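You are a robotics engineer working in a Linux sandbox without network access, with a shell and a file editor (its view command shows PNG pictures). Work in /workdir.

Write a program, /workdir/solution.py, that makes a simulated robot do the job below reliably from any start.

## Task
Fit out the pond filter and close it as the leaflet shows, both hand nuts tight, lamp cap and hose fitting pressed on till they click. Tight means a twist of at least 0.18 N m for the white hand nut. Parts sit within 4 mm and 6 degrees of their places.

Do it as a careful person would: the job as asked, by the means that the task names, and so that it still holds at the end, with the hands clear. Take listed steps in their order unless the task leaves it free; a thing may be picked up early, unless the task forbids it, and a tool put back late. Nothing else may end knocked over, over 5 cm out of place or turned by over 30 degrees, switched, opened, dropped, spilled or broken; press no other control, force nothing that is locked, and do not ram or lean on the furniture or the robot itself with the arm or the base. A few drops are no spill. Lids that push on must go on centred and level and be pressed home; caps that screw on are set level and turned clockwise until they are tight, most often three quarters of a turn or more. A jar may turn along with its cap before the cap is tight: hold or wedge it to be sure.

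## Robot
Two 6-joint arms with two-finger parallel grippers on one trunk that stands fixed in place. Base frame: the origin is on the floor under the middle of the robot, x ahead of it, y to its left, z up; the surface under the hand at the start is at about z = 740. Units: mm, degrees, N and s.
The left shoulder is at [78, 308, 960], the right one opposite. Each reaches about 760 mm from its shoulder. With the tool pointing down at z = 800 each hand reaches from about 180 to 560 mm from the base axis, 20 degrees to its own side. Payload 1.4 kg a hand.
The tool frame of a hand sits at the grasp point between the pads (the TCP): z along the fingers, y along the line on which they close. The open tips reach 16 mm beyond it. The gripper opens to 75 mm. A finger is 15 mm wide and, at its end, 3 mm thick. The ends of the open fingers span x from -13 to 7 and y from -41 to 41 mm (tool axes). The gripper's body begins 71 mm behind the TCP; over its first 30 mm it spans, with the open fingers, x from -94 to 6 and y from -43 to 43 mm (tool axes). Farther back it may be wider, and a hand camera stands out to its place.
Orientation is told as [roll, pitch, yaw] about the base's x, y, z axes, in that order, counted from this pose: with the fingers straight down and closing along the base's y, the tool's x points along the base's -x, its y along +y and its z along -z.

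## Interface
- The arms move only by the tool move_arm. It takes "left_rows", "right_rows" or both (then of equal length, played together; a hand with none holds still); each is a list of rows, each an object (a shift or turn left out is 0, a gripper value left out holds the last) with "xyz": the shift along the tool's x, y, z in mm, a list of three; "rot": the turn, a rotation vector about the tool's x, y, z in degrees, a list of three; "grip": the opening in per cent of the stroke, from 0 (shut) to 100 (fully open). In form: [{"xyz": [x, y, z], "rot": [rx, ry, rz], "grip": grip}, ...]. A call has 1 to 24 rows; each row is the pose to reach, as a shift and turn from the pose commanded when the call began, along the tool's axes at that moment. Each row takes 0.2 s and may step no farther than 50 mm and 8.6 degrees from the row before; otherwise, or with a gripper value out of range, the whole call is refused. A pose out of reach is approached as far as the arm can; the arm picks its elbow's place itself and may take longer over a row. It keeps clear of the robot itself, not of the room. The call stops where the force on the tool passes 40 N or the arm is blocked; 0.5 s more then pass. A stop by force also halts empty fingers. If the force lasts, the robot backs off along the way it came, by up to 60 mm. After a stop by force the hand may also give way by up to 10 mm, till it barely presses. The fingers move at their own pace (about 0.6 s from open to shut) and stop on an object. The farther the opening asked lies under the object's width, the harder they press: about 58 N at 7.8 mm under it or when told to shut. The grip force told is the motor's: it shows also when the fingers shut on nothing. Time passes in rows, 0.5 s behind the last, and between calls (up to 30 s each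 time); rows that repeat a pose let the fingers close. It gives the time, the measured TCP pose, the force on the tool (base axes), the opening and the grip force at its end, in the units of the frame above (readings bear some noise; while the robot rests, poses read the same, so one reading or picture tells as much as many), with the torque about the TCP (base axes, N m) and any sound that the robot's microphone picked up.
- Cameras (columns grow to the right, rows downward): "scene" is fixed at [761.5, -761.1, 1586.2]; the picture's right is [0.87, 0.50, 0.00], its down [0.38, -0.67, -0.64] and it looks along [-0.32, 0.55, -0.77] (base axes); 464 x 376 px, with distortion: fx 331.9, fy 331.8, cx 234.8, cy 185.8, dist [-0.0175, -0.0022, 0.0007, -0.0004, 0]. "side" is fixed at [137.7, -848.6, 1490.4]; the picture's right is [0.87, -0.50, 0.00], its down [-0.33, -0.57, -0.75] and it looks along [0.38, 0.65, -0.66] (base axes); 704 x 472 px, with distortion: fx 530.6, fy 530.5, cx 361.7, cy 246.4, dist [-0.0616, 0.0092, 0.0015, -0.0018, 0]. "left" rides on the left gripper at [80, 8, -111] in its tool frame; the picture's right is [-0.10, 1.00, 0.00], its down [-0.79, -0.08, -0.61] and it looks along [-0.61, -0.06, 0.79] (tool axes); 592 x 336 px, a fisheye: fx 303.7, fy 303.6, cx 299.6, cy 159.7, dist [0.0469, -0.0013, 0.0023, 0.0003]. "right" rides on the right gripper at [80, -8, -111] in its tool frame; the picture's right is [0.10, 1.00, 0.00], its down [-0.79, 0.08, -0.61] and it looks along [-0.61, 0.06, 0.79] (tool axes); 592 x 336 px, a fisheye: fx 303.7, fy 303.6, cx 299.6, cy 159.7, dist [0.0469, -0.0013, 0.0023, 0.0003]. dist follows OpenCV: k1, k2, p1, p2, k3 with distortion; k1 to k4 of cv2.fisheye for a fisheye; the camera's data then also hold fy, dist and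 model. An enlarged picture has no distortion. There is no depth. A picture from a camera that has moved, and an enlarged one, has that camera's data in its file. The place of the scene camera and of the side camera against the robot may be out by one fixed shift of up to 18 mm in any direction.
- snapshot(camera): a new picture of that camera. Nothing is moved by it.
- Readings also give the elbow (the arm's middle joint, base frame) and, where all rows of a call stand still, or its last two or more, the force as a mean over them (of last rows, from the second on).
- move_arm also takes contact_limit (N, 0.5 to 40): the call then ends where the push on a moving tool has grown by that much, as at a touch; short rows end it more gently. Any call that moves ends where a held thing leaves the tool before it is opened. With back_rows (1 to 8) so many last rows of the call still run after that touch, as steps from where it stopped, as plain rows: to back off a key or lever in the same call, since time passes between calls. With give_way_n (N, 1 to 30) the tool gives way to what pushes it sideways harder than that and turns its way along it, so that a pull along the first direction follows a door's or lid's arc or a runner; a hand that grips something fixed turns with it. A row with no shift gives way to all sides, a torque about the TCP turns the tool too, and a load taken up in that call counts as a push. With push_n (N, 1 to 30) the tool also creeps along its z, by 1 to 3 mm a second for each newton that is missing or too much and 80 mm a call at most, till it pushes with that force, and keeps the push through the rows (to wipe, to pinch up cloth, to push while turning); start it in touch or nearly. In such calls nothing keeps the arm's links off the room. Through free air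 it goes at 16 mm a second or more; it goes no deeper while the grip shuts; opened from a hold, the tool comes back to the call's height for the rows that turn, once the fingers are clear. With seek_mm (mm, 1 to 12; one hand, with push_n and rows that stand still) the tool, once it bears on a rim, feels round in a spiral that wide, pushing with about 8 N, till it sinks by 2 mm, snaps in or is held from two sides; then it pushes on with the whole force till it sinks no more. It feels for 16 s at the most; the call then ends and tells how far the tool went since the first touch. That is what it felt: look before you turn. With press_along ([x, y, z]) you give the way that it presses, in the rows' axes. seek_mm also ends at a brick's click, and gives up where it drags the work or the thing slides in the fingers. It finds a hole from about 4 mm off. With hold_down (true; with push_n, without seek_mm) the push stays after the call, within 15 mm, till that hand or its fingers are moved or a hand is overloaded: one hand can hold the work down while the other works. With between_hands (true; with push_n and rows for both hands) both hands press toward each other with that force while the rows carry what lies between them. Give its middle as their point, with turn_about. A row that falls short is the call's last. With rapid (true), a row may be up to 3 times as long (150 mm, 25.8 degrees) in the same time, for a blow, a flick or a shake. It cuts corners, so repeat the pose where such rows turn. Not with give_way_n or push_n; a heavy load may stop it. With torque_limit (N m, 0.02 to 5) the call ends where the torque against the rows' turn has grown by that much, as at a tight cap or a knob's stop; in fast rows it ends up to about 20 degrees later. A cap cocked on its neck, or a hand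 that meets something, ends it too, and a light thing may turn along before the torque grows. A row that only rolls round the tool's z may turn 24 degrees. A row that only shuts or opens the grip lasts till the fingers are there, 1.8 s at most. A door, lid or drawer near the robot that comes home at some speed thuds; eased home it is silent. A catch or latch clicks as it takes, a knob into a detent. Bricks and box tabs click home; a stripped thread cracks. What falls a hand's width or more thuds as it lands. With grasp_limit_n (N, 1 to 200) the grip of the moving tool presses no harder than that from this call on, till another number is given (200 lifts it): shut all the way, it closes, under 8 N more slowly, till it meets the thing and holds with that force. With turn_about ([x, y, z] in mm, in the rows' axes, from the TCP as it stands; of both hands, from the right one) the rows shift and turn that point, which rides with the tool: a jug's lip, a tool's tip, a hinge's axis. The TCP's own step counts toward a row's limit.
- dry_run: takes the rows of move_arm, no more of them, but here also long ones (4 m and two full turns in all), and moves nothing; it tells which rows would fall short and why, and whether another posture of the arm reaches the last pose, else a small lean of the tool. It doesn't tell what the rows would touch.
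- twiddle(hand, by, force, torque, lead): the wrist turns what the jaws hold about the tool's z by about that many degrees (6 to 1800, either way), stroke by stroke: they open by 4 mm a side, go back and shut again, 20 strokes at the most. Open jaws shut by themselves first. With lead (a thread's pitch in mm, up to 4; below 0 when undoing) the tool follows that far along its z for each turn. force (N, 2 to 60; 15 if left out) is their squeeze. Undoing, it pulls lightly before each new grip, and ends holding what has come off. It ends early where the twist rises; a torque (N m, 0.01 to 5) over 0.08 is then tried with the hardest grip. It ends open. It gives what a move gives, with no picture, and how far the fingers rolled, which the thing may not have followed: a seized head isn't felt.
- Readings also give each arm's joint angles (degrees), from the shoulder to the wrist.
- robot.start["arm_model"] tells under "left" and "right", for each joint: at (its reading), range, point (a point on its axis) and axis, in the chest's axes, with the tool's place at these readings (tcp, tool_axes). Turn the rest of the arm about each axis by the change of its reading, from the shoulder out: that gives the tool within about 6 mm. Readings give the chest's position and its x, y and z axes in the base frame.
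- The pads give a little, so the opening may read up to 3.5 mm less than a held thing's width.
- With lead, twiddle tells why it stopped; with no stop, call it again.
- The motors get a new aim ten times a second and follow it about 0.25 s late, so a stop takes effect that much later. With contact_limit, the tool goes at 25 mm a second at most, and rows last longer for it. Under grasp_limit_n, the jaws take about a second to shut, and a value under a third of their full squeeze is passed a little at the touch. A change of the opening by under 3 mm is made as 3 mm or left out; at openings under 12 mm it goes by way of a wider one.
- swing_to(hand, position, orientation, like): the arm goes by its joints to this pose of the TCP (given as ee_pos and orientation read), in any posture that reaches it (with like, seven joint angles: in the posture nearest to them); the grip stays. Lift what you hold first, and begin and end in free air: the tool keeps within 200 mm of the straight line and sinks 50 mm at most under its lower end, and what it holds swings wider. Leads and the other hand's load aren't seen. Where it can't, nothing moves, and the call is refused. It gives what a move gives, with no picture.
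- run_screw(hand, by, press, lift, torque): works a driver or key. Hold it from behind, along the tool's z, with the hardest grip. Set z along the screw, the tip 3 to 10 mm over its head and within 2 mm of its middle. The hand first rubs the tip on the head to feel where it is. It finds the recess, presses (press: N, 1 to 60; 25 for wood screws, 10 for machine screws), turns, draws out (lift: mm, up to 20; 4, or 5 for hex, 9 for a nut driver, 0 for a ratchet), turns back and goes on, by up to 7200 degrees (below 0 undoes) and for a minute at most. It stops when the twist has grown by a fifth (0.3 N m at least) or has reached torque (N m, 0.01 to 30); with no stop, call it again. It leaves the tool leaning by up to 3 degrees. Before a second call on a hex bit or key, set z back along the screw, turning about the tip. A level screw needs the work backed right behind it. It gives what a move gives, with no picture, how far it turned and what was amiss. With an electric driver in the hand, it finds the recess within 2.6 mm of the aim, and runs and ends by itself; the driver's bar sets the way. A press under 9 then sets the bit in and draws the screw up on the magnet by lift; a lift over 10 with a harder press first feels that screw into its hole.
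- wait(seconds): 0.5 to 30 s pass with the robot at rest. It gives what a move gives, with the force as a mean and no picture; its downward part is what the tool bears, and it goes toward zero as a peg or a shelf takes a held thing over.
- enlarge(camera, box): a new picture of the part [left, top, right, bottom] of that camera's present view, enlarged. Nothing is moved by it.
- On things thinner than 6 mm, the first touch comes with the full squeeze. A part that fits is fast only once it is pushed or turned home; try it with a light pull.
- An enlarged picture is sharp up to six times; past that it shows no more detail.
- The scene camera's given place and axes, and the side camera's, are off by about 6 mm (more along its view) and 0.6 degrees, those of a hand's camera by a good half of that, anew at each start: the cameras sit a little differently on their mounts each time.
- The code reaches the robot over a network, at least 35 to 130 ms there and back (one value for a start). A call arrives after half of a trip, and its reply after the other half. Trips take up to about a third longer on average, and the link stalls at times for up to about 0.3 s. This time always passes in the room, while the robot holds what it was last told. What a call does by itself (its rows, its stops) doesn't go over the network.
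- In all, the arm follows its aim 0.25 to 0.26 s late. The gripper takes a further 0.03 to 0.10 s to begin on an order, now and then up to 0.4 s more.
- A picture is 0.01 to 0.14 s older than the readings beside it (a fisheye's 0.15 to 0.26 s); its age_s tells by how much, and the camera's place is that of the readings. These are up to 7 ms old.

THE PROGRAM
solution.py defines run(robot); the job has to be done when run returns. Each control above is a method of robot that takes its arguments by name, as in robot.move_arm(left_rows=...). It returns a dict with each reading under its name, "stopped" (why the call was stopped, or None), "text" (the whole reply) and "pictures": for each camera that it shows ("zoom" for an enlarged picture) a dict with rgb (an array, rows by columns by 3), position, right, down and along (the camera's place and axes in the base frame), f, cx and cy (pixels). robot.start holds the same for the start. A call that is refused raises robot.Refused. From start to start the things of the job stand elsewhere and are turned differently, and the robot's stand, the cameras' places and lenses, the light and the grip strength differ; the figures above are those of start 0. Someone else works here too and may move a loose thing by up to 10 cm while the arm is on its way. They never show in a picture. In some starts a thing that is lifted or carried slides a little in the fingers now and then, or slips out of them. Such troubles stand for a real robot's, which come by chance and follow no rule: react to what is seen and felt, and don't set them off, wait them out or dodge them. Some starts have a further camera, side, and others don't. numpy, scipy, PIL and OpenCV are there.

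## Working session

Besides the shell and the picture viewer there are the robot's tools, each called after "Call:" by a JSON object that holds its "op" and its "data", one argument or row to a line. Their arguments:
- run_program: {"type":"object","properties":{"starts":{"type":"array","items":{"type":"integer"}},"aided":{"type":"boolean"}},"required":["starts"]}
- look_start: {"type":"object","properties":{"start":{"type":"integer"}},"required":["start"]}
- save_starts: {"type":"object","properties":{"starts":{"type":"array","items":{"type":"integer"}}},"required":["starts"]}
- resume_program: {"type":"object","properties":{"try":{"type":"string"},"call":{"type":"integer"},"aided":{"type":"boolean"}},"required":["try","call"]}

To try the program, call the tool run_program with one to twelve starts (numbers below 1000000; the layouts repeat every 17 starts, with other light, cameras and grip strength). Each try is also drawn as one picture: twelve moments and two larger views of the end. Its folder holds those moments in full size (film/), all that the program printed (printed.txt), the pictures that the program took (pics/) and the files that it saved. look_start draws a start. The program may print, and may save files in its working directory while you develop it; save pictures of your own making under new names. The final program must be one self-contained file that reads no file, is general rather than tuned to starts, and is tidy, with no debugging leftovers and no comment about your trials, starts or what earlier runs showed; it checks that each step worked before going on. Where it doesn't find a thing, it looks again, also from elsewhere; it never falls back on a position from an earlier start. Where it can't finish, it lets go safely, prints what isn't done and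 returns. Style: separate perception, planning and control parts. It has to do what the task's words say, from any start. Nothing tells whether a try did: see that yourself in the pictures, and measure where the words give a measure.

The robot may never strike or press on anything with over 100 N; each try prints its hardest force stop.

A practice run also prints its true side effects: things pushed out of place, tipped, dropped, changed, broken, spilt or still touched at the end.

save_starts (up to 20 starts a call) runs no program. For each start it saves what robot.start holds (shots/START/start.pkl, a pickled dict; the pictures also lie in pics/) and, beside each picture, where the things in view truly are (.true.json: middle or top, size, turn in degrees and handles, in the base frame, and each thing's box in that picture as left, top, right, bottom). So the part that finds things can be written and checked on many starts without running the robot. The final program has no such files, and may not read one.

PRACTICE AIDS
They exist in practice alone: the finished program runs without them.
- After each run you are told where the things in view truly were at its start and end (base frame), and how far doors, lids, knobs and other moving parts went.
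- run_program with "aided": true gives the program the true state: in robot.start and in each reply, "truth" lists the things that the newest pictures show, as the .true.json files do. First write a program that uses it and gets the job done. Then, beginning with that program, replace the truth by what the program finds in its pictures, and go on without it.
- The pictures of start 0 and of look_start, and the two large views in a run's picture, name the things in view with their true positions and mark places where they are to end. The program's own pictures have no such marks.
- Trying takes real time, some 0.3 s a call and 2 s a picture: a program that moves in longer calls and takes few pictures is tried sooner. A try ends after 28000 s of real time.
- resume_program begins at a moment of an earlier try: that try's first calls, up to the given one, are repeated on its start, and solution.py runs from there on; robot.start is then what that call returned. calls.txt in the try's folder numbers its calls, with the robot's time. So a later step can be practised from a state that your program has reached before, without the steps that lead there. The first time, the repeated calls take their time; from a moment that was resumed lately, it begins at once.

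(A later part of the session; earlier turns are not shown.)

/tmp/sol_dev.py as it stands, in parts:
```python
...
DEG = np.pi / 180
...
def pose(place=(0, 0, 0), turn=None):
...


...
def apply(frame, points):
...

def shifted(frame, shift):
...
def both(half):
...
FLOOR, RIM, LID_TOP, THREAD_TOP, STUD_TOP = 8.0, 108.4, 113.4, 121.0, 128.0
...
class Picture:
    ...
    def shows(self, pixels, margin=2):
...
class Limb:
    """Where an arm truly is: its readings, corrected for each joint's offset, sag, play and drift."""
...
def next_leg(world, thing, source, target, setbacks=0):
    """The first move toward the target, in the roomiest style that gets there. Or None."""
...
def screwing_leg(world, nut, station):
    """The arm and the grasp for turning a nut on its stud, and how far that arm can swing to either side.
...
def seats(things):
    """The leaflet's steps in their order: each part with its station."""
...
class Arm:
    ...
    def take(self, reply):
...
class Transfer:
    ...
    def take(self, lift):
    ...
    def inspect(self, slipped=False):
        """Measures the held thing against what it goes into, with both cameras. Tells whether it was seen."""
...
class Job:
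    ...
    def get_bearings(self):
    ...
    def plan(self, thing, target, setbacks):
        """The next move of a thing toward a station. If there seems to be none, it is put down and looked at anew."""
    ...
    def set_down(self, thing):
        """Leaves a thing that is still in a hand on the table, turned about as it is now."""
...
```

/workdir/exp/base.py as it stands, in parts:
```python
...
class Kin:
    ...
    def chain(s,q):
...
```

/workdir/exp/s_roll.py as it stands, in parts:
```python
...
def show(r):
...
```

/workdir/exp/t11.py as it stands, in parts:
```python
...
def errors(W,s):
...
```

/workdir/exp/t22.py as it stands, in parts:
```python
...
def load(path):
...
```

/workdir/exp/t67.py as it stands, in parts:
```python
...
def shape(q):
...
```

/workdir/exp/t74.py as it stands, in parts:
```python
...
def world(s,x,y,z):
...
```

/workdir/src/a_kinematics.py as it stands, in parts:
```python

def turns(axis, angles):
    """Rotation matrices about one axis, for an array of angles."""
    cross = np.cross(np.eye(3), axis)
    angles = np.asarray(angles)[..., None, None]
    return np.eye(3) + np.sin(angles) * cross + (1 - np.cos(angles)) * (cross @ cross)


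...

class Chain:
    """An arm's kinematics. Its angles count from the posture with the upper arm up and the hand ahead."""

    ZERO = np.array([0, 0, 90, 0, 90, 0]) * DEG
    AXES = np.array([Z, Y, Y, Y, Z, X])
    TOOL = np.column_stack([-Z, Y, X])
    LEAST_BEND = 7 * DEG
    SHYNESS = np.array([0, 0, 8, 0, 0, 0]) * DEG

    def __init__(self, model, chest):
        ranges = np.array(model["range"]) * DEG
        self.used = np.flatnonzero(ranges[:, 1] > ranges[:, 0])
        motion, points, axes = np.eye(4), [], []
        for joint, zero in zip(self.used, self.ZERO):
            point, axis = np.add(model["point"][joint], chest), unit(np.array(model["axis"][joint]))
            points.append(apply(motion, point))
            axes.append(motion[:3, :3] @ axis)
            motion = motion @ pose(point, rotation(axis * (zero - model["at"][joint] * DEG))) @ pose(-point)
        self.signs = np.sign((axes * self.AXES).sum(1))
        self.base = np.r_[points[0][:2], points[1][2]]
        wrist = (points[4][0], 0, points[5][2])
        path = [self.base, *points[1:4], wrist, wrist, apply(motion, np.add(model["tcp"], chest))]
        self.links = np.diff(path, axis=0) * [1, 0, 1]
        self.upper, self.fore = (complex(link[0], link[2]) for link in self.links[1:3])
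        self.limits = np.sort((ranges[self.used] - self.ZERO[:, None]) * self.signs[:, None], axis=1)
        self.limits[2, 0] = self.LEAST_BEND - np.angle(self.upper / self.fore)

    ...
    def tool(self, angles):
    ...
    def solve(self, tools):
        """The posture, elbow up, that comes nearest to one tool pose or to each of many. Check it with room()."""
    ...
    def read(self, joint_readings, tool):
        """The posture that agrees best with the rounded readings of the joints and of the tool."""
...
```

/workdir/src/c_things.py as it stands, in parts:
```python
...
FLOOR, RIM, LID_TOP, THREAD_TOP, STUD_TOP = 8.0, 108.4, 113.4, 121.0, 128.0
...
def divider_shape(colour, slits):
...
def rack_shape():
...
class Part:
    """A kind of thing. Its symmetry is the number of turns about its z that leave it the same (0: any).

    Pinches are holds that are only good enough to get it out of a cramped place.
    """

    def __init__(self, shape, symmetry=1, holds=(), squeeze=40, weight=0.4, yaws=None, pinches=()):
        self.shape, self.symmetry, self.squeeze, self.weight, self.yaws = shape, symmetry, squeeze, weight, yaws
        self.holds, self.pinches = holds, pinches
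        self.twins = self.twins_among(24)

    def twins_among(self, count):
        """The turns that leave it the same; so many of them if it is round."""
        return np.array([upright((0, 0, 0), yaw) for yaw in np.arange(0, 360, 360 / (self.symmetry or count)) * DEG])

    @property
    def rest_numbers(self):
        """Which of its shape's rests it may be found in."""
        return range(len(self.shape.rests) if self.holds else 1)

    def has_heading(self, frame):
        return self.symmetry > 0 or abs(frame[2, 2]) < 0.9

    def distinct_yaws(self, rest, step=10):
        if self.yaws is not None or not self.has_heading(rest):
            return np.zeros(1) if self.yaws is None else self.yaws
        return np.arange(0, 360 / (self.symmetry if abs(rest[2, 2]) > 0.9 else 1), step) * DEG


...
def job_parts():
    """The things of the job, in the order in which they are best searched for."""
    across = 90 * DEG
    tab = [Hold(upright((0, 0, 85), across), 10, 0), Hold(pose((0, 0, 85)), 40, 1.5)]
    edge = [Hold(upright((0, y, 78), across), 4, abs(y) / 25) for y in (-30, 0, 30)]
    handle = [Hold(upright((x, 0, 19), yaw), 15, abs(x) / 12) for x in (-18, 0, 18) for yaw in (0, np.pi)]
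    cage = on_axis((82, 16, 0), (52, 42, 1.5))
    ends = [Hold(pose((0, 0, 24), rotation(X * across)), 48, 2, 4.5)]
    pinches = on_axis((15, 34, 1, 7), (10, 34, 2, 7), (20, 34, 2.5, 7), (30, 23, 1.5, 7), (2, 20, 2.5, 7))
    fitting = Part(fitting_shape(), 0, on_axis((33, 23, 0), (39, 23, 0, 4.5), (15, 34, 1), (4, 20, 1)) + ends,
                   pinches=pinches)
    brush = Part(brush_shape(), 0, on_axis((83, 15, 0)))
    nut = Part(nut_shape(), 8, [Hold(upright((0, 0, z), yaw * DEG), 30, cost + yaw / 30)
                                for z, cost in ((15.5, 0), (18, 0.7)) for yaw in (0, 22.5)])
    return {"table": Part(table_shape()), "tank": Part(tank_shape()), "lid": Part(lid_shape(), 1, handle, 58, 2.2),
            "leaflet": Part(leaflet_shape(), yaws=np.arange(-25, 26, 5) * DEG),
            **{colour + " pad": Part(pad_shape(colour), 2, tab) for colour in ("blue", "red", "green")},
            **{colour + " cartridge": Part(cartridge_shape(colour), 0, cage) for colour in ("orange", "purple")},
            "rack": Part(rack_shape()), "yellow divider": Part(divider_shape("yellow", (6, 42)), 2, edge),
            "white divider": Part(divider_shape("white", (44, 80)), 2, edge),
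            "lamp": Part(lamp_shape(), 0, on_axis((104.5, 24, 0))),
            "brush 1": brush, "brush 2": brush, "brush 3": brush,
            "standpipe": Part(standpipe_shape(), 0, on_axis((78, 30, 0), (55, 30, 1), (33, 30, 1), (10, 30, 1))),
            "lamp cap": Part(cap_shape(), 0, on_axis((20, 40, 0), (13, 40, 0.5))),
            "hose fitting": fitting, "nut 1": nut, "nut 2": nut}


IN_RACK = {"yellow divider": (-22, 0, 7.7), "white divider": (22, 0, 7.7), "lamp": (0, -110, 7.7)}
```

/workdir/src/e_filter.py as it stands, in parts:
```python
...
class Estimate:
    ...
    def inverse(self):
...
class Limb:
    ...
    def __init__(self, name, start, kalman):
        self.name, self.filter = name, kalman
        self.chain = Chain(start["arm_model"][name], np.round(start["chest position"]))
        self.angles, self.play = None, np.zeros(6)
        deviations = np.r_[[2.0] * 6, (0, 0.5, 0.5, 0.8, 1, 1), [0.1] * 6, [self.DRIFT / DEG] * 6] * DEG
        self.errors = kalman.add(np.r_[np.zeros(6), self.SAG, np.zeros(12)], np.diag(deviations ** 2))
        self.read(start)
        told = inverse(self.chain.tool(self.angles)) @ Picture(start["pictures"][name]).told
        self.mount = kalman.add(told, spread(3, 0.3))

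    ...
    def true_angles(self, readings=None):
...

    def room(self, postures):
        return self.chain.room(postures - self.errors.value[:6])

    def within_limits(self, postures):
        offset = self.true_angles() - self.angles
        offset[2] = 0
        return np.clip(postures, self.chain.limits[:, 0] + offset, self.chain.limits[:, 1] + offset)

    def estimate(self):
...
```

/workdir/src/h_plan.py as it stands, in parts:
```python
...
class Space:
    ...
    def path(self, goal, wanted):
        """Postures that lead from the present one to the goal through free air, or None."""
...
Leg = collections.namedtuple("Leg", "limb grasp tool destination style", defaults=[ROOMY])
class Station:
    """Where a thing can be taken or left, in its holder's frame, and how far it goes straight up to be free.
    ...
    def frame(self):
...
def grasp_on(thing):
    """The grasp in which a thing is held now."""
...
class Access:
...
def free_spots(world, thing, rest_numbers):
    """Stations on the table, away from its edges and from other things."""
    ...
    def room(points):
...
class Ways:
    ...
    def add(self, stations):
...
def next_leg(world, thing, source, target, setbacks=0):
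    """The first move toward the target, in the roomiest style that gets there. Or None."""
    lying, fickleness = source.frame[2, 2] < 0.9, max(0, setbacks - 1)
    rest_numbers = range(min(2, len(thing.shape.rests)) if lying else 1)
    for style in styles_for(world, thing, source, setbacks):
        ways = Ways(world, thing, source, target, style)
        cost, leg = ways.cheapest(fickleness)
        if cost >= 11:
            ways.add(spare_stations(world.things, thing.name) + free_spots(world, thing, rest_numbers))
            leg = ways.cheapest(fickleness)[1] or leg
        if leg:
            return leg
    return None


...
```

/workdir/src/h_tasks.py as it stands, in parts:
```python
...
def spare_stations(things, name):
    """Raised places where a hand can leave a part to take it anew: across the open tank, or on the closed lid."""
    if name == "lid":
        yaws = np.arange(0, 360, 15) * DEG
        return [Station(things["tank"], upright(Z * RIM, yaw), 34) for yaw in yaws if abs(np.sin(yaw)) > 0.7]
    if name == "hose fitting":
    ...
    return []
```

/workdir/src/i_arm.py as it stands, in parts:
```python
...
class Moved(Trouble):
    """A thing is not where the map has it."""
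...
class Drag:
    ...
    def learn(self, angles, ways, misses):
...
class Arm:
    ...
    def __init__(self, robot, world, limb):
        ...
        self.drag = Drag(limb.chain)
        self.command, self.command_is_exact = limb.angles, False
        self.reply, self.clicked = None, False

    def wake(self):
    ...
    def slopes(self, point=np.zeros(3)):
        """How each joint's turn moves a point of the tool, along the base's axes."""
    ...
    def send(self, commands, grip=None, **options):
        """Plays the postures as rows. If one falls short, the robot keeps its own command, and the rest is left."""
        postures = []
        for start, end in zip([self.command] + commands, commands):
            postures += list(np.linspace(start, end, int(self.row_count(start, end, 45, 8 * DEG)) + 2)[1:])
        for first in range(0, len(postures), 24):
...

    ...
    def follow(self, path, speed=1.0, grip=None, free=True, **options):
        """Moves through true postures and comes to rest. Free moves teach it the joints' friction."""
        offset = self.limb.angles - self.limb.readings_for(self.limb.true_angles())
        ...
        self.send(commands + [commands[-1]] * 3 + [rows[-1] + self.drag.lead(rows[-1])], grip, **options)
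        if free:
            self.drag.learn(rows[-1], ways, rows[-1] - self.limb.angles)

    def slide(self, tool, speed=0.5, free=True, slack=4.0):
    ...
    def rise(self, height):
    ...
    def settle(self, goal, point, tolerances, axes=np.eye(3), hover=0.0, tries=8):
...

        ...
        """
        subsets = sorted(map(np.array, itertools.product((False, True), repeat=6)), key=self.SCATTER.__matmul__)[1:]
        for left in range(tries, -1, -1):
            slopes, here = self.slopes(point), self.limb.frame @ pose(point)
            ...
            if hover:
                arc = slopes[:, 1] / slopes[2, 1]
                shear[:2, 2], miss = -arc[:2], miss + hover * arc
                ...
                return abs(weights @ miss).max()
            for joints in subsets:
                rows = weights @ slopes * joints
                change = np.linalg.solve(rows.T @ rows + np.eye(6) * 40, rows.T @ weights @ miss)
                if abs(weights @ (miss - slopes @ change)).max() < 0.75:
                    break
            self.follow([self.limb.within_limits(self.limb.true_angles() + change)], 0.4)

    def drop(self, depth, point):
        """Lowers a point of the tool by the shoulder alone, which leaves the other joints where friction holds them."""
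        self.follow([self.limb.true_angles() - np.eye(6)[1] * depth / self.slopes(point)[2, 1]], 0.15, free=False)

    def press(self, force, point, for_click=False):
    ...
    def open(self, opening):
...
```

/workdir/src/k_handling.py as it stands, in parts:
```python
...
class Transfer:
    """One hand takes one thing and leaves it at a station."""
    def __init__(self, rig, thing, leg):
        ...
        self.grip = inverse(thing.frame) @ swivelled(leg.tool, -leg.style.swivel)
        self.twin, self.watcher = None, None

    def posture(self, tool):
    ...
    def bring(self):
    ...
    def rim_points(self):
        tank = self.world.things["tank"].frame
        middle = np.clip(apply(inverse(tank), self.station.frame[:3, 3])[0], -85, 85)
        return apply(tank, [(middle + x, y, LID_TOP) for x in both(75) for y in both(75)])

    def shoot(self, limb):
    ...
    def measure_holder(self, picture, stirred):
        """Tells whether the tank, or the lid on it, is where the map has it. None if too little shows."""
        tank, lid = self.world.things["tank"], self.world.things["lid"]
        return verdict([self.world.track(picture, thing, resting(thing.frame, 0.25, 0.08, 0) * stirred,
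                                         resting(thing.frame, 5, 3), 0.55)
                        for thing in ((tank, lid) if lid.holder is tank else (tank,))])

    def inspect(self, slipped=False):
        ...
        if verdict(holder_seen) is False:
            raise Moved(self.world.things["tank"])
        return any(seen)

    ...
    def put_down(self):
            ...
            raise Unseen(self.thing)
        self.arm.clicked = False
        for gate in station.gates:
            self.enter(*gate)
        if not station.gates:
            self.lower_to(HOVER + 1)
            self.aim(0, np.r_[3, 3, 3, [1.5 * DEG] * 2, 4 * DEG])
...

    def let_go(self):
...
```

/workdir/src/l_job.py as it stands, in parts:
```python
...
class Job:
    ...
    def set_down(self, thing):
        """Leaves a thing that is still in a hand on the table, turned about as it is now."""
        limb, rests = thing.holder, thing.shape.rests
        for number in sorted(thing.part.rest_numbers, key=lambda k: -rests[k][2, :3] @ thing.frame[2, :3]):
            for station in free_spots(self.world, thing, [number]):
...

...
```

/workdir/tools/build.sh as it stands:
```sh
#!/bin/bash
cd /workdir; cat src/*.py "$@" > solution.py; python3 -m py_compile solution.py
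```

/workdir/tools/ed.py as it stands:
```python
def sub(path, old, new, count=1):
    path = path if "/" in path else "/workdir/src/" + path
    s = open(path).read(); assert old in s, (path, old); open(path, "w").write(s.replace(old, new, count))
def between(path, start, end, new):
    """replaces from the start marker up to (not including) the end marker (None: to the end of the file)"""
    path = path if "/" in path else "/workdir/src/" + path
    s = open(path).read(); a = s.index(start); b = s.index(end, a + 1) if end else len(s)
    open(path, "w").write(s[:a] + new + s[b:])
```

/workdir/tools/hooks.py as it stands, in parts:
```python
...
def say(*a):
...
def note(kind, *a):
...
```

```bash
cd /workdir; python3 - <<'E'
import sys; sys.path.insert(0,'tools')
from ed import *
# --- wrist stop
sub('e_filter.py','''        self.angles, self.play = None, np.zeros(6)
''','''        self.angles, self.play, self.limits = None, np.zeros(6), self.chain.limits.copy()
''')
sub('e_filter.py','''    def room(self, postures):
        return self.chain.room(postures - self.errors.value[:6])
''','''    def room(self, postures):
        """As the chain's, but a wrist that is truly bent farther than it reads may meet its stop early."""
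        readings = postures - self.errors.value[:6]
        stop = min(self.limits[WRIST, 1], self.chain.limits[WRIST, 1] - 2 * self.errors.value[WRIST])
        return np.minimum(self.chain.room(readings), stop - readings[..., WRIST])
''')
sub('e_filter.py','''        offset[2] = 0
        return np.clip(postures, self.chain.limits[:, 0] + offset, self.chain.limits[:, 1] + offset)
''','''        offset[ELBOW] = 0
        return np.clip(postures, self.limits[:, 0] + offset, self.limits[:, 1] + offset)
''')
sub('a_kinematics.py','''

def turns(axis''','''

SHOULDER, ELBOW, WRIST = 1, 2, 3


def turns(axis''') if open('src/a_kinematics.py').read().startswith('\n\ndef turns') else print('HEAD?')
sub('a_kinematics.py','self.limits[2, 0] = self.LEAST_BEND','self.limits[ELBOW, 0] = self.LEAST_BEND')
sub('i_arm.py','''        postures = []
        for start, end in zip([self.command] + commands, commands):
''','''        postures, commands = [], list(np.clip(commands, *self.command_range))
        for start, end in zip([self.command] + commands, commands):
''')
sub('i_arm.py','''        self.reply, self.clicked = None, False
''','''        self.command_range = limb.chain.limits.T + [[0.2 * DEG], [-0.2 * DEG]]
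        self.command_range[0, ELBOW] -= limb.chain.LEAST_BEND
        self.reply, self.clicked = None, False
''')
sub('i_arm.py','''        """Moves through true postures and comes to rest. Free moves teach it the joints' friction."""''',
 '''        """Moves through true postures and comes to rest. Free moves teach it friction, or where the wrist stops."""''')
sub('i_arm.py','''        if free:
            self.drag.learn(rows[-1], ways, rows[-1] - self.limb.angles)
''','''        misses, wrist = rows[-1] - self.limb.angles, self.limb.angles[WRIST]
        if free and misses[WRIST] > 2 * DEG and wrist > self.chain.limits[WRIST, 1] - 12 * DEG:
            note("wrist stop", wrist / DEG, misses / DEG)
            self.limb.limits[WRIST, 1] = wrist
        elif free:
            self.drag.learn(rows[-1], ways, misses)
''')
sub('i_arm.py','''            for joints in subsets:
                rows = weights @ slopes * joints
                change = np.linalg.solve(rows.T @ rows + np.eye(6) * 40, rows.T @ weights @ miss)
                if abs(weights @ (miss - slopes @ change)).max() < 0.75:
                    break
            self.follow([self.limb.within_limits(self.limb.true_angles() + change)], 0.4)
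''','''            rows, posture = weights @ slopes * subsets[:, None], self.limb.true_angles()
            changes = np.linalg.solve(rows.swapaxes(1, 2) @ rows + np.eye(6) * 40, (weights @ miss @ rows)[..., None])
            options = self.limb.within_limits(posture + changes[..., 0])
            remains = abs((miss - (options - posture) @ slopes.T) @ weights.T).max(1)
            self.follow([options[np.maximum(remains, 0.75).argmin()]], 0.4)
''')
sub('i_arm.py','''        subsets = sorted(map(np.array, itertools.product((False, True), repeat=6)), key=self.SCATTER.__matmul__)[1:]
''','''        subsets = np.array(sorted(itertools.product((0, 1), repeat=6), key=self.SCATTER.dot)[1:])
''')
sub('i_arm.py','arc = slopes[:, 1] / slopes[2, 1]','arc = slopes[:, SHOULDER] / slopes[2, SHOULDER]')
sub('i_arm.py','''        self.follow([self.limb.true_angles() - np.eye(6)[1] * depth / self.slopes(point)[2, 1]], 0.15, free=False)
''','''        change = np.eye(6)[SHOULDER] * depth / self.slopes(point)[2, SHOULDER]
        self.follow([self.limb.true_angles() - change], 0.15, free=False)
''')
# --- arriving too low
sub('k_handling.py','''        self.arm.clicked = False
        for gate in station.gates:
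''','''        self.arm.clicked = False
        if station.gates and self.height < station.gates[0][0]:
            self.arm.rise(station.lift - self.height)
        for gate in station.gates:
''')
# --- dividers go back to the rack
sub('c_things.py','''    Pinches are holds that are only good enough to get it out of a cramped place.
    """

    def __init__(self, shape, symmetry=1, holds=(), squeeze=40, weight=0.4, yaws=None, pinches=()):
        self.shape, self.symmetry, self.squeeze, self.weight, self.yaws = shape, symmetry, squeeze, weight, yaws
        self.holds, self.pinches = holds, pinches
''','''    Pinches are holds that are only good enough to get it out of a cramped place.
    """

    def __init__(self, shape, symmetry=1, holds=(), squeeze=40, weight=0.4, yaws=None, pinches=(), stands=True):
        self.shape, self.symmetry, self.squeeze, self.weight, self.yaws = shape, symmetry, squeeze, weight, yaws
        self.holds, self.pinches, self.stands = holds, pinches, stands
''')
sub('c_things.py','''            "rack": Part(rack_shape()), "yellow divider": Part(divider_shape("yellow", (6, 42)), 2, edge),
            "white divider": Part(divider_shape("white", (44, 80)), 2, edge),
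''','''            "rack": Part(rack_shape()),
            "yellow divider": Part(divider_shape("yellow", (6, 42)), 2, edge, stands=False),
            "white divider": Part(divider_shape("white", (44, 80)), 2, edge, stands=False),
''')
sub('h_tasks.py','''    """Raised places where a hand can leave a part to take it anew: across the open tank, or on the closed lid."""
''','''    """Where a hand can leave a part to take it anew: in the rack, across the open tank, or on the closed lid."""
    if not things[name].part.stands:
        return [Station(things["rack"], pose(IN_RACK[name]), 45, ((22, 0.6, 3),), 3, 2)]
''')
sub('h_plan.py','''            ways.add(spare_stations(world.things, thing.name) + free_spots(world, thing, rest_numbers))
''','''            ways.add(spare_stations(world.things, thing.name))
            ways.add(free_spots(world, thing, rest_numbers) if thing.part.stands else [])
''')
sub('k_handling.py','''        self.twin, self.watcher = None, None
''','''        self.base = self.world.things["rack" if self.station.holder is self.world.things["rack"] else "tank"]
        self.twin, self.watcher = None, None
''')
sub('k_handling.py','''        tank = self.world.things["tank"].frame
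        middle = np.clip(apply(inverse(tank), self.station.frame[:3, 3])[0], -85, 85)
        return apply(tank, [(middle + x, y, LID_TOP) for x in both(75) for y in both(75)])
''','''        """Points round the station, on top of the tank or the rack, that the pictures are to show."""
        middle = np.clip(apply(inverse(self.base.frame), self.station.frame[:3, 3])[0], -85, 85)
        level = min(LID_TOP, self.base.shape.high[2])
        return apply(self.base.frame, [(middle + x, y, level) for x in both(75) for y in both(75)])
''')
sub('k_handling.py','''        """Tells whether the tank, or the lid on it, is where the map has it. None if too little shows."""
        tank, lid = self.world.things["tank"], self.world.things["lid"]
''','''        """Tells whether the base, or the lid on it, is where the map has it. None if too little shows."""
        base, lid = self.base, self.world.things["lid"]
''')
sub('k_handling.py','for thing in ((tank, lid) if lid.holder is tank else (tank,))])','for thing in ((base, lid) if lid.holder is base else (base,))])')
sub('k_handling.py','raise Moved(self.world.things["tank"])','raise Moved(self.base)')
sub('l_job.py','''        """Leaves a thing that is still in a hand on the table, turned about as it is now."""
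        limb, rests = thing.holder, thing.shape.rests
''','''        """Leaves a thing that is still in a hand on the table, turned about as it is now; a divider in the rack."""
        limb, rests = thing.holder, thing.shape.rests
        for station in [] if thing.part.stands else spare_stations(self.things, thing.name):
            transfer = Transfer(self.rig, thing, Leg(limb, grasp_on(thing), limb.frame, station))
            with contextlib.suppress(Trouble):
                transfer.bring()
                transfer.put_down()
                return transfer.let_go()
''')
E
head -8 src/a_kinematics.py; diff -r backups/src_c12a src | grep -c '^[<>]'
```

```text
HEAD?

def turns(axis, angles):
    """Rotation matrices about one axis, for an array of angles."""
    cross = np.cross(np.eye(3), axis)
    angles = np.asarray(angles)[..., None, None]
    return np.eye(3) + np.sin(angles) * cross + (1 - np.cos(angles)) * (cross @ cross)


87
```

```bash
cd /workdir; python3 - <<'E'
import sys; sys.path.insert(0,'tools')
from ed import *
sub('a_kinematics.py','''class Chain:''','''SHOULDER, ELBOW, WRIST = 1, 2, 3


class Chain:''')
E
cat tools/replay.py | head -30; cat > exp/t85.py <<'E'
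import sys,time; sys.path[:0]=['/workdir/tools','/workdir/exp']
from t22 import *
import replay
G=next_leg.__globals__
LAST=[]
G['note']=lambda kind,*a: LAST.append(a) if kind=='route' else None
new=Limb.room
def old(self,p): return self.chain.room(p-self.errors.value[:6])
def stress(self,p):
    r=p-self.errors.value[:6]
    return np.minimum(self.chain.room(r), 80*DEG-r[...,3])
def where(W,S,t):
    seat=S[t.name]; return Station(t.holder,t.unknown.value,seat.lift if t.holder is seat.holder else 45.0)
for run in sys.argv[1:]:
    fs=sorted(glob.glob(f'/workdir/runs/{run}/state_*.pkl'),key=lambda f:int(f.split('_')[-1][:-4]))
    for f in fs:
        s=pickle.load(open(f,'rb')); W=load(f); S=seats(W.things); todo=[n for n in S if n not in s['done']]
        if not todo or any(t.holder in W.limbs.values() for t in W.things.values()): continue
        t=W.things[todo[0]]
        if not t.known: continue
        out=[]
        for fn in (old,new,stress):
            Limb.room=fn
            if fn is new and max(l.errors.value[3] for l in W.limbs.values())<0.3*DEG: out.append(out[0]); continue
            LAST.clear(); leg=next_leg(W,t,where(W,S,t),S[t.name])
            d='NONE' if leg is None else '%s %.1f r%.1f'%([(a[0][0],a[2]) for a in LAST[-1][0]],LAST[-1][1],leg.style.reserve)
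            if t.name=='lamp':
                for n in ('nut 1','nut 2'):
                    seat=S[n]; st=Station(seat.holder,shifted(seat.local,(LID_TOP-THREAD_TOP)*Z),24,seat.gates)
                    leg,reach=screwing_leg(W,W.things[n],st); d+=' | %s'%('NONE' if leg is None else '%s %d t%d'%(leg.limb.name[0],round(reach/DEG),round(np.arccos(-leg.tool[2,2])/DEG)))
            out.append(d)
        print(run,t.name,' ;; '.join(out),flush=True)
E
export OMP_NUM_THREADS=1 OPENBLAS_NUM_THREADS=1
(timeout 560 python3 exp/t85.py 038_start39 038_start59 038_start61 039_start43 039_start45 039_start47 038_start32 038_start55 039_start40 > /tmp/p1.txt 2>&1 &
timeout 560 python3 exp/t85.py 039_start52 039_start53 039_start65 038_start41 038_start51 038_start63 039_start54 038_start33 > /tmp/p2.txt 2>&1; wait); wc -l /tmp/p1.txt /tmp/p2.txt; tail -3 /tmp/p1.txt
```

```text
import sys; sys.path[:0]=['/workdir/tools']
import dev
from dev import *
def loadall(path):
    L=[]; f=open(path,'rb')
    while True:
        try: L.append(pickle.load(f))
        except (EOFError,pickle.UnpicklingError): return L
def events(run):
    """yields (call, method, args, kwargs, map); the caller runs them with execute()"""
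    run='/workdir/runs/'+run; E=loadall(run+'/events.pkl'); s=E[0]; W=Map(s['start'],job_parts()); W.filter.covariance=s['cov']
    for u,v in zip(W.filter.unknowns,s['values']): u.value=v
    for n,(h,p) in s['things'].items(): W.things[n].holder=W.limbs.get(h) or W.things.get(h); W.things[n].placed=p
    for n,l in W.limbs.items(): l.angles,l.play,l.opening=s['limbs'][n]
    files=sorted(glob.glob(run+'/pics/*_zoom.png'),key=lambda f:int(f.split('/')[-1].split('_')[0])); n=sum(e[1]=='picture' for e in E[1:]); files=iter(files[len(files)-n:]); P={}
    def dec(x):
        if isinstance(x,tuple) and x and isinstance(x[0],str) and x[0][0]=='@':
            return W if x[0]=='@map' else {'@limb':W.limbs,'@thing':W.things,'@picture':P}[x[0]][x[1]]
        if isinstance(x,(tuple,list)): return type(x)(dec(v) for v in x)
        return x
    for call,m,a,k in E[1:]:
        a=dec(a)
        if m=='picture':
            p=W.picture(a[1],dict(a[2],rgb=cv2.imread(next(files))[:,:,::-1].copy())); p.number=call; P[call]=p
            for old in sorted(P)[:-14]: del P[old]
            yield call,m,(p,),{},W
        elif m in('read','move_to','shake'): getattr(a[0],m)(*a[1:],**k)
        else: yield call,m,a[1:],{x:dec(y) for x,y in k.items()},W
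def views(run,want,least=0.0):
    """replays a run and collects the views of things whose name holds `want`"""
  153 /tmp/p1.txt
  136 /tmp/p2.txt
  289 total
039_start40 lamp [('r', 30)] 12.0 r1.0 | l 90 t8 | r 90 t0 ;; [('r', 30)] 12.0 r1.0 | l 90 t8 | r 90 t0 ;; [('r', 30)] 12.3 r1.0 | l 60 t15 | r 90 t8
039_start40 hose fitting [('l', 7)] 8.7 r1.0 ;; [('l', 7)] 8.7 r1.0 ;; [('l', 22)] 8.9 r1.0
039_start40 lamp cap [('r', 0)] 6.2 r1.0 ;; [('r', 0)] 6.2 r1.0 ;; [('r', 7)] 6.5 r1.0
```

```bash
cd /workdir; cat /tmp/p1.txt /tmp/p2.txt > /tmp/p.txt; grep -c NONE /tmp/p.txt; grep NONE /tmp/p.txt; python3 - <<'E'
import re
n=0
for l in open('/tmp/p.txt'):
    a,b,c=l.rstrip().split(' ;; '); head,a=a.split(' [',1) if ' [' in a else (a,''); a='['+a
    f=lambda s: re.sub(r' \d+\.\d r',' r',s)
    if f(a)!=f(b): print(head,a,'->',b); n+=1
print(n)
print('stress')
for l in open('/tmp/p.txt'):
    a,b,c=l.rstrip().split(' ;; '); head,a=a.split(' [',1) if ' [' in a else (a,''); a='['+a
    if a.count('(')!=c.count('(') or ('r0.' in c)!=('r0.' in a) or 'NONE' in c: print(head,a,'->',c)
E
```

```text
0
038_start39 white divider [('r', 7)] 5.6 r1.0 -> [('r', 15)] 6.1 r1.0
038_start39 brush 1 [('l', 0)] 6.3 r1.0 -> [('l', 8)] 6.3 r1.0
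038_start39 lid [('r', 0), ('l', 8)] 11.0 r1.0 -> [('r', 15), ('l', 0)] 11.6 r1.0
038_start39 lamp [('r', 7)] 8.1 r1.0 | l 90 t0 | r 90 t0 -> [('r', 30)] 12.0 r1.0 | l 90 t0 | r 90 t0
038_start39 lamp cap [('r', 0)] 6.0 r1.0 -> [('r', 7)] 6.2 r1.0
038_start61 white divider [('r', 0)] 5.1 r1.0 -> [('r', 7)] 5.3 r1.0
038_start61 purple cartridge [('l', 0), ('r', 0)] 11.5 r1.0 -> [('l', 0), ('r', 8)] 11.8 r1.0
038_start61 orange cartridge [('l', 0), ('r', 0)] 10.4 r1.0 -> [('l', 0), ('r', 7)] 10.5 r1.0
039_start43 nut 1 [('r', 0), ('l', 0)] 12.9 r1.0 -> [('r', 0), ('l', 7)] 13.1 r1.0
039_start45 lid [('r', 8), ('l', 0)] 11.2 r1.0 -> [('r', 15), ('l', 0)] 11.4 r1.0
039_start45 lamp [('r', 7)] 8.2 r1.0 | l 90 t0 | r 90 t0 -> [('r', 8)] 9.2 r1.0 | l 90 t0 | r 90 t0
039_start47 lamp [('r', 30)] 11.8 r1.0 | l 90 t8 | r 90 t0 -> [('r', 30)] 12.1 r1.0 | l 90 t8 | r 90 t8
039_start47 hose fitting [('r', 90), ('l', 7)] 25.4 r1.0 -> [('r', 90), ('l', 0)] 25.6 r1.0
039_start47 lamp cap [('r', 0)] 6.2 r1.0 -> [('r', 7)] 6.4 r1.0
039_start52 lid [('r', 0)] 7.0 r1.0 -> [('r', 8)] 7.0 r1.0
039_start53 nut 1 [('r', 0)] 6.5 r1.0 -> [('r', 7)] 7.4 r1.0
039_start53 lamp [('l', 37)] 14.6 r1.0 | r 90 t8 | l 60 t23 -> [('l', 37)] 14.6 r1.0 | r 80 t8 | l 60 t23
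039_start53 hose fitting [('l', 3), ('r', 67), ('r', 7)] 27.0 r1.0 -> [('l', 3), ('r', 67), ('r', 15)] 27.4 r1.0
039_start65 yellow divider [('l', 0)] 5.2 r1.0 -> [('l', 7)] 5.4 r1.0
039_start65 green pad [('l', 7)] 7.2 r1.0 -> [('l', 15)] 7.8 r1.0
039_start65 lid [('r', 0), ('l', 0)] 10.6 r1.0 -> [('r', 0), ('l', 8)] 10.7 r1.0
039_start65 lamp [('r', 1)] 7.8 r1.0 | l 90 t0 | r 90 t0 -> [('r', 7)] 8.2 r1.0 | l 90 t0 | r 90 t0
038_start41 white divider [('r', 7)] 5.6 r1.0 -> [('r', 15)] 6.0 r1.0
038_start41 lamp [('r', 8)] 8.4 r1.0 | l 90 t0 | r 90 t0 -> [('r', 7)] 8.5 r1.0 | l 90 t0 | r 90 t0
038_start51 standpipe [('l', 8), ('r', 7)] 10.7 r1.0 -> [('l', 8), ('r', 15)] 11.0 r1.0
25
stress
039_start45 nut 1 [('r', 0), ('l', 0)] 12.5 r1.0 -> [('r', 37)] 12.7 r1.0
039_start53 lamp [('l', 37)] 14.6 r1.0 | r 90 t8 | l 60 t23 -> [('l', 75)] 29.5 r0.6 | r 80 t15 | l 50 t23
038_start63 lamp cap [('r', 38), ('r', 8)] 17.1 r1.0 -> [('r', 37)] 17.6 r1.0
038_start33 standpipe [('l', 38), ('r', 7)] 15.7 r1.0 -> [('l', 45)] 15.8 r1.0
```

```bash
cd /workdir; cat > exp/s_c13.py <<'E'
which = os.getcwd().split('start')[-1]
if which in ('107', '39'):
    def _room(self, postures):
        readings = postures - self.errors.value[:6]
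        return np.minimum(self.chain.room(readings), self.limits[WRIST, 1] - readings[..., WRIST])
    Limb.room = _room
    job.run()
else:
    job.get_bearings()
    job.get_bearings = lambda: None
    for name in ("yellow divider", "white divider"):
        thing = job.things[name]
        t = Transfer(job.rig, thing, job.plan(thing, job.seats[name], 0))
        t.take(45); t.bring(); t.inspect(True)
        say('== SET DOWN', name)
        job.set_down(thing)
        say('== holder', thing.holder and thing.holder.name, thing.unknown.value[:3, 3])
    job.run()
E
echo '{"until": {"107":"brush 1","39":"brush 1","104":"brush 1","106":"brush 1"}, "script": "/workdir/exp/s_c13.py"}' > dev.json; tools/build.sh tools/hooks.py
```

```text
(no output)
```

Call:
{"op": "run_program", "data": {
  "starts": [107,104]
}}

```text
start 107: the program ran to its end; ended at 252 s after 124 calls; force stops 0; side effects: none; picture: runs/042_start107/film.png
truly, at the start (base frame, mm): filter tank middle [420.0, 50.0, 804.0], turned -90.0 degrees; yellow divider middle [233.0, 17.0, 792.0], turned -9.0 degrees; white divider middle [277.0, 10.0, 792.0], turned -9.0 degrees; grey standpipe middle [343.0, 283.0, 784.0], turned -109.0 degrees; orange cartridge middle [526.0, 537.0, 786.0], turned -107.0 degrees; purple cartridge middle [235.0, 265.0, 786.0], turned -137.0 degrees; blue filter pad middle [499.0, 343.0, 787.0], turned -59.0 degrees; red filter pad middle [561.0, 123.0, 787.0], turned -168.0 degrees; green filter pad middle [405.0, 513.0, 787.0], turned -88.0 degrees; black filter brush middle [609.0, 432.0, 786.0], turned -51.0 degrees; black filter brush middle [236.0, 390.0, 786.0], turned 140.0 degrees; black filter brush middle [390.0, 384.0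, 786.0], turned -164.0 degrees; green filter lid middle [410.0, -222.0, 755.0], turned 0.0 degrees; ultraviolet lamp middle [237.0, -95.0, 801.0], turned -99.0 degrees; white hand nut middle [392.0, -347.0, 749.0], turned -115.0 degrees; white hand nut middle [637.0, -291.0, 749.0], turned -148.0 degrees
truly, at the end (base frame, mm): filter tank middle [420.0, 50.0, 804.0], turned -90.0 degrees; yellow divider middle [421.0, 114.0, 792.0], turned 90.0 degrees; white divider middle [421.0, 9.0, 792.0], turned -90.0 degrees; grey standpipe middle [343.0, 283.0, 784.0], turned -109.0 degrees; orange cartridge middle [526.0, 537.0, 786.0], turned -107.0 degrees; purple cartridge middle [235.0, 265.0, 786.0], turned -137.0 degrees; blue filter pad middle [499.0, 343.0, 787.0], turned -59.0 degrees; red filter pad middle [561.0, 123.0, 787.0], turned -168.0 degrees; green filter pad middle [405.0, 513.0, 787.0], turned -88.0 degrees; black filter brush middle [609.0, 432.0, 786.0], turned -51.0 degrees; black filter brush middle [236.0, 390.0, 786.0], turned 140.0 degrees; black filter brush middle [390.0, 384.0, 786.0], turned -164.0 degrees; green filter lid middle [410.0, -222.0, 755.0], turned 0.0 degrees; ultraviolet lamp middle [237.0, -95.0, 801.0], turned -99.0 degrees; white hand nut middle [392.0, -347.0, 749.0], turned -115.0 degrees; white hand nut middle [637.0, -291.0, 749.0], turned -148.0 degrees
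done 2 calls 124 cpu 57

start 104: the program ran to its end; ended at 381 s after 193 calls; force stops 0; side effects: none; picture: runs/042_start104/film.png
truly, at the start (base frame, mm): filter tank middle [533.0, 47.0, 804.0], turned 79.0 degrees; yellow divider middle [337.0, 151.0, 792.0], turned -14.0 degrees; white divider middle [380.0, 140.0, 792.0], turned -14.0 degrees; grey standpipe middle [339.0, 487.0, 784.0], turned 161.0 degrees; orange cartridge middle [264.0, 446.0, 786.0], turned 39.0 degrees; purple cartridge middle [350.0, 361.0, 786.0], turned -19.0 degrees; blue filter pad middle [727.0, 326.0, 787.0], turned -79.0 degrees; red filter pad middle [471.0, 269.0, 787.0], turned -85.0 degrees; green filter pad middle [500.0, 341.0, 787.0], turned -99.0 degrees; black filter brush middle [489.0, 428.0, 786.0], turned 120.0 degrees; black filter brush middle [619.0, 482.0, 786.0], turned 98.0 degrees; black filter brush middle [444.0, 515.0, 786.0], turned -38.0 degrees; green filter lid middle [446.0, -220.0, 755.0], turned 1.0 degrees; ultraviolet lamp middle [330.0, 39.0, 801.0], turned -104.0 degrees; white hand nut middle [401.0, -378.0, 749.0], turned -71.0 degrees; white hand nut middle [257.0, -421.0, 749.0], turned 68.0 degrees
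truly, at the end (base frame, mm): filter tank middle [533.0, 47.0, 804.0], turned 79.0 degrees; yellow divider middle [520.0, -15.0, 792.0], turned -101.0 degrees; white divider middle [541.0, 87.0, 792.0], turned 79.0 degrees; grey standpipe middle [339.0, 487.0, 784.0], turned 161.0 degrees; orange cartridge middle [264.0, 446.0, 786.0], turned 39.0 degrees; purple cartridge middle [350.0, 361.0, 786.0], turned -19.0 degrees; blue filter pad middle [727.0, 326.0, 787.0], turned -79.0 degrees; red filter pad middle [471.0, 269.0, 787.0], turned -85.0 degrees; green filter pad middle [500.0, 341.0, 787.0], turned -99.0 degrees; black filter brush middle [489.0, 428.0, 786.0], turned 120.0 degrees; black filter brush middle [619.0, 482.0, 786.0], turned 98.0 degrees; black filter brush middle [444.0, 515.0, 786.0], turned -38.0 degrees; green filter lid middle [446.0, -220.0, 755.0], turned 1.0 degrees; ultraviolet lamp middle [328.0, 39.0, 801.0], turned -105.0 degrees; white hand nut middle [401.0, -378.0, 749.0], turned -71.0 degrees; white hand nut middle [257.0, -421.0, 749.0], turned 68.0 degrees
done 2 calls 193 cpu 68
```

```bash
cd /workdir; sed -n '/BEGIN white/,$p' runs/042_start107/log.txt | grep -v track | cut -c1-200; echo ======; grep -v "track\|merits" runs/042_start104/log.txt | cut -c1-200
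```

```text
  74   158 == BEGIN white divider cpu 49
  74   158   route [('right', [411.0, 1.0, 746.0], 7)] 5.57
  74   158   leg right Style(reserve=1, gap=5, cramped=False, swivel=0)
  80   170   settle [-0.7 -0.7 -0.3 -0.2 -0.  -0.1]
  82   173   settle [-0.8 -1.1 -1.7 -0.2  0.1 -0. ]
  83   175   settle [ 0.1 -0.8  0.2 -0.  -0.1 -0.1]
  84   176   shut 3.2 4
  90   190   inspect white divider [  3.4  -0.1 112.8] [-0.  -0.6 -0.4] sd [0.2 0.2 0.2] [0.1 0.1 0.1] grip [ 0.6  0.1 -0.1 -0.1 -0.  -0.1]
  91   194   settle [ 0.3  1.   0.3  0.4  0.2 -0.1]
  93   194   inspect white divider [ -2.7  -2.  105.2] [-0.   0.   0.3] sd [0.2 0.2 0.2] [0.1 0.1 0.1] grip [ 0.7  0.1 -0.1 -0.1  0.  -0.1]
  93   194   settle [ 0.9  4.1  0.3  0.4  0.3 -0.6]
  94   196   settle [ 0.8 -4.5 -2.5 -0.4 -0.3  0.3]
  95   198   settle [-0.9  3.3  1.8  1.2  0.9  0.1]
  96   200   settle [ 0.2 -0.1  0.7  0.7  0.5  0.2]
  97   202   dropped 100 96.09
  97   202   settle [-0.7  0.2 -0.4  1.2  0.9  0.1]
  98   204   settle [ 0.3 -0.2  2.   1.2  0.8  0.2]
  99   206   settle [-1.  -0.1  0.   0.9  0.8  0.2]
 100   207   settle [-0.3 -0.   0.   0.9  0.7  0.1]
 102   207   inspect white divider [ 0.5  1.1 95.6] [-0.8 -0.6 -0.2] sd [0.2 0.2 0.2] [0.1 0.1 0.1] grip [ 0.6  0.1 -0.2 -0.1 -0.  -0.1]
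 102   207   settle [-3.3  0.1 -0.2  0.9  0.7  0.5]
 103   210   settle [-3.3  0.2 -0.8  0.9  0.7  0.5]
 104   212   settle [ 0.5  0.4 -1.5  0.9  0.4  0.2]
 105   214   settle [ 2.9 -0.   1.3  0.8  0.4  0.3]
 106   216   settle [-1.  -0.2  0.5  0.7  0.5  0.6]
 107   218   settle [ 1.4 -0.2 -0.3  0.7  0.2  0.6]
 108   219   settle [ 0.8 -0.1 -0.2  0.7  0.2  0. ]
 109   222   dropped 89 85.85
 114   233   press 6.0 [   2.4    2.5   10.5 -100.    10.     0. ] [409.2   0.8 828.9]
 115   234   seated 1.01
 117   234   inspect white divider [-0.2  1.   1.5] [ 0.1  0.1 -0. ] sd [0.2 0.6 0.4] [0.4 0.1 0.1] grip [ 0.6  0.1 -0.4 -0.1  0.1 -0.1]
 122   241   left white divider [-0.3  0.7  2.3] [ 0.1 -0.1 -0.1] sd [0.2 0.8 0.8] [0.9 0.1 0.1] grip 
 122   241 == BEGIN brush 1 cpu 57
======
   1     1   wake True [ 0. -0.  0.  0.  0. -0.]
  13    23   wake True [0. 0. 0. 0. 0. 0.]
  24    43   route [('right', [520.0, -36.0, 747.0], 22)] 8.53
  24    43   leg right Style(reserve=1, gap=5, cramped=False, swivel=0)
  30    82   settle [ 1.1  2.5  1.   0.5 -0.3  0.1]
  31    85   settle [-0.5 -0.2  0.6 -0.1  0.2  0.1]
  33    87   settle [-1.3  0.  -1.3  0.1 -0.1  0. ]
  34    89   settle [-0.6  0.3  0.9  0.2 -0.4  0.4]
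  35    91   shut 3.5 4
  41   105   inspect yellow divider [ -1.9   7.  112.1] [ 0.9  0.9 -0.1] sd [0.2 0.2 0.2] [0.1 0.1 0.1] grip [ 0.4  0.2 -2.  -0.  -0.5  0.1]
  41   105 == SET DOWN yellow divider
  47   122   inspect yellow divider [ 8.  -0.  45.2] [-0. -1.  0.] sd [0.2 1.  0.7] [0.2 0.1 0.1] grip [-0.1  0.   0.1  0.   0.3 -0.1]
  48   126   settle [ 0.8  0.6 -0.5  0.5 -0.2  0.1]
  50   126   inspect yellow divider [-1.  -4.3 28.5] [-0.6  0.1  0.1] sd [0.1 0.3 0.3] [0.1 0.1 0.1] grip [-0.3  0.   0.3  0.1  0.4 -0.1]
  50   126   settle [ 2.9  2.2 -0.2  0.8 -0.2 -0.2]
  51   128   settle [ 1.   0.3 -0.7  0.1  0.  -0.1]
  52   131   dropped 22 18.6
  54   134   press 3.0 [ -0.8  -1.8   3.8 280.  -70.  -40. ] [331.7 103.  828.7]
  55   136   seated 0.85
  57   136   inspect yellow divider [-0.3 -3.2  0.6] [-0.6  0.2  0.2] sd [0.2 0.3 0.3] [0.2 0.1 0.1] grip [-0.3  0.1  0.4  0.   0.3 -0.1]
  60   141 == holder rack [-22.3  -2.9   8.7]
  60   141   route [('left', [543.0, 66.0, 747.0], 22)] 8.64
  60   141   leg left Style(reserve=1, gap=5, cramped=False, swivel=0)
  66   152   settle [-0.1  0.  -0.1 -0.1  0.   0.1]
  68   155   settle [-0.8  0.4 -1.5 -0.   0.1 -0. ]
  69   157   settle [-0.9  0.1 -1.3 -0.   0.1 -0. ]
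  70   159   settle [-0.3  0.3 -0.4 -0.1 -0.   0. ]
  71   160   shut 3.1 4
  77   175   inspect white divider [ -1.6   0.7 119.1] [ 0.1 -0.  -0. ] sd [0.2 0.2 0.2] [0.1 0.1 0.1] grip [ 0.2 -0.   0.5  0.1  0.  -0.1]
  77   175 == SET DOWN white divider
  82   189   inspect white divider [ 3.2  5.6 43.9] [ 0.3 -0.   0.5] sd [0.2 0.2 0.2] [0.1 0.1 0.1] grip [ 0.1  0.1 -0.3  0.1 -0.   0. ]
  83   192   settle [ 2.8 -0.1 -0.7 -0.  -0.6 -0.1]
  84   194   settle [-1.1 -0.3 -0.7 -0.3  0.2 -0.1]
  85   195   settle [-0.3 -0.4 -0.7 -0.3  0.1 -0.2]
  87   195   inspect white divider [ 5.5  4.  30.1] [ 0.5 -1.1  0.3] sd [0.2 0.2 0.2] [0.1 0.1 0.1] grip [ 0.2  0.1 -0.3  0.1 -0.1  0.1]
  87   195   settle [-2.1 -1.4 -0.7 -0.3  0.1 -0.5]
  88   198   settle [-0.7 -0.  -0.7 -0.3  0.1  0.2]
  89   200   dropped 22 17.91
  91   204   press 3.0 [  -0.2    0.5    3.9 -340.   120.    60. ] [394.2 158.9 830.6]
  92   205   seated 0.35
  94   205   inspect white divider [0.6 1.5 0.4] [-0.  -0.1 -0.1] sd [0.2 0.2 0.2] [0.1 0.1 0.1] grip [ 0.2  0.1 -0.   0.1 -0.2  0.1]
  97   210 == holder rack [22.8  1.2  8.2]
  97   210 == BEGIN yellow divider cpu 55
  97   210   route [('right', [519.0, -36.0, 747.0], 22)] 8.48
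  97   210   leg right Style(reserve=1, gap=5, cramped=False, swivel=0)
 103   222   settle [ 0.4 -0.4 -0.1  0.1 -0.1 -0.1]
 105   225   settle [-1.5  1.2 -1.5  0.1 -0.1  0.1]
 106   227   settle [-0.1  0.4 -1.3 -0.1 -0.3  0. ]
 107   229   settle [-0.   0.7  0.1  0.1 -0.4  0.1]
 108   231   shut 3.1 4
 114   245   inspect yellow divider [  2.6   0.5 116.6] [-0.1 -0.3 -0.1] sd [0.2 0.2 0.2] [0.1 0.1 0.1] grip [-1.1  0.2  0.3 -0.  -0.4  0.1]
 115   248   settle [ 0.1  0.2  1.5 -0.4 -0.4 -0. ]
 116   250   settle [-0.1  0.5  0.7 -0.2 -0.2 -0. ]
 118   250   inspect yellow divider [  1.6  -1.  103.2] [ 0.3 -0.2 -0.1] sd [0.2 0.2 0.2] [0.1 0.1 0.1] grip [-1.   0.2  1.3 -0.   0.1  0. ]
 118   250   settle [-0.6  1.1  0.9 -0.5 -0.2  0.1]
 119   253   settle [ 0.8 -3.8  1.7 -0.9 -0.6 -0. ]
 120   254   settle [-0.5  0.3 -0.1 -0.4 -0.1  0. ]
 121   256   dropped 100 93.58
 121   256   settle [ 0.3 -0.1  0.5 -1.  -0.7  0. ]
 123   256   inspect yellow divider [-0.4  0.4 94.1] [0.9 0.7 0.1] sd [0.2 0.2 0.2] [0.1 0.1 0.1] grip [-1.2  0.2  0.6 -0.1 -0.2  0. ]
 123   256   settle [ 2.2 -0.3  0.3 -0.9 -0.8 -0.1]
 124   259   settle [ 0.4  0.   0.6 -0.8 -0.7 -0.1]
 125   261   dropped 89 82.37
 130   272   press 6.0 [   1.9    1.     9.5 -150.   -40.     0. ] [482.6 -27.6 827. ]
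 131   274   seated -0.14
 133   274   inspect yellow divider [0.4 0.6 1.3] [ 0.  -0.1 -0. ] sd [0.2 0.3 0.2] [0.1 0.1 0.1] grip [-1.2  0.2  0.2 -0.1 -0.3  0. ]
 138   281   left yellow divider [0.2 0.  1.4] [-0.  -0.2  0. ] sd [0.4 0.4 0.3] [0.1 0.3 0.3] grip 
 138   281 == BEGIN white divider cpu 62
 138   281   route [('left', [543.0, 67.0, 746.0], 22)] 8.65
 138   281   leg left Style(reserve=1, gap=5, cramped=False, swivel=0)
 143   289   settle [-0.  -0.4 -0.3 -0.1 -0.  -0.1]
 145   291   settle [-0.7  0.2 -1.3 -0.   0.2 -0. ]
 146   293   settle [-0.6 -0.1 -0.6 -0.   0.1 -0. ]
 147   295   shut 3.1 4
 154   314   inspect white divider [ -3.8   3.3 114.4] [ 0.5  0.1 -0.2] sd [0.2 0.2 0.2] [0.1 0.1 0.1] grip [ 0.3 -0.1  1.2  0.1 -0.  -0.1]
 155   317   settle [-0.1 -0.9 -1.  -0.5  0.3  0.1]
 157   317   inspect white divider [ -0.3  -0.5 110. ] [-0.1 -0.3 -0.2] sd [0.2 0.2 0.2] [0.1 0.1 0.1] grip [ 0.4 -0.1  1.4  0.1 -0.1 -0.1]
 157   317   settle [-0.2 -1.7 -1.3 -0.3  0.3  0.4]
 158   320   settle [-0.4 -1.   0.8 -0.8  0.3  0.3]
 159   322   settle [-0.4 -0.5  0.7 -0.8  0.3  0.3]
 160   324   dropped 100 94.36
 160   324   settle [-0.2 -0.2  0.2 -1.4  0.5  0.2]
 161   325   settle [ 0.   0.1  0.  -1.1  0.5  0.2]
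 162   327   settle [-0.1  0.   0.2 -1.1  0.5  0.2]
 163   329   settle [-0.2  0.   0.2 -1.1  0.5  0.2]
 164   330   settle [-0.4  0.   0.2 -1.1  0.5  0.1]
 165   332   settle [-0.3  0.1  0.1 -1.1  0.5  0.2]
 166   334   settle [-0.2  0.1  0.2 -1.1  0.5  0.2]
 167   336   settle [-0.3  0.1  0.1 -1.1  0.5  0.2]
 168   337   settle [-0.   0.1  0.1 -1.1  0.5  0.2]
 170   337   inspect white divider [ 0.  -0.8 94.6] [ 1.2 -0.6 -0.2] sd [0.2 0.2 0.2] [0.1 0.1 0.1] grip [ 0.3 -0.1  1.3  0.1  0.  -0.1]
 170   337   settle [-0.9 -0.1  0.1 -1.2  0.5  0.5]
 171   340   settle [-1.4  0.2  1.3 -0.9  0.4  0.3]
 172   342   settle [-1.5  0.3  1.2 -0.9  0.4  0.3]
 173   343   settle [ 1.9  0.   0.1 -0.7  0.1  0.6]
 174   345   settle [ 1.5 -0.   0.1 -0.7  0.2  0.6]
 175   347   settle [ 1.3 -0.   0.1 -0.7  0.2  0.6]
 176   348   settle [ 1.  -0.1  0.1 -0.7  0.2  0.6]
 177   350   settle [ 0.5 -0.   0.1 -0.7  0.3  0.6]
 178   352   dropped 89 81.97
 183   363   press 6.0 [ -1.3   1.4   7.4 -10.  120.  -20. ] [508.   73.8 829.5]
 184   364   seated 1.44
 186   364   inspect white divider [-0.5 -1.2  1.4] [-0.3  0.1 -0.2] sd [0.2 0.2 0.2] [0.1 0.1 0.1] grip [ 0.3 -0.1  1.2  0.1  0.1 -0.1]
 191   371   left white divider [-0.3 -0.8  1.5] [-0.1 -0.2 -0.3] sd [0.6 0.5 0.4] [0.3 0.4 0.6] grip 
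 191   371 == BEGIN brush 1 cpu 68
```

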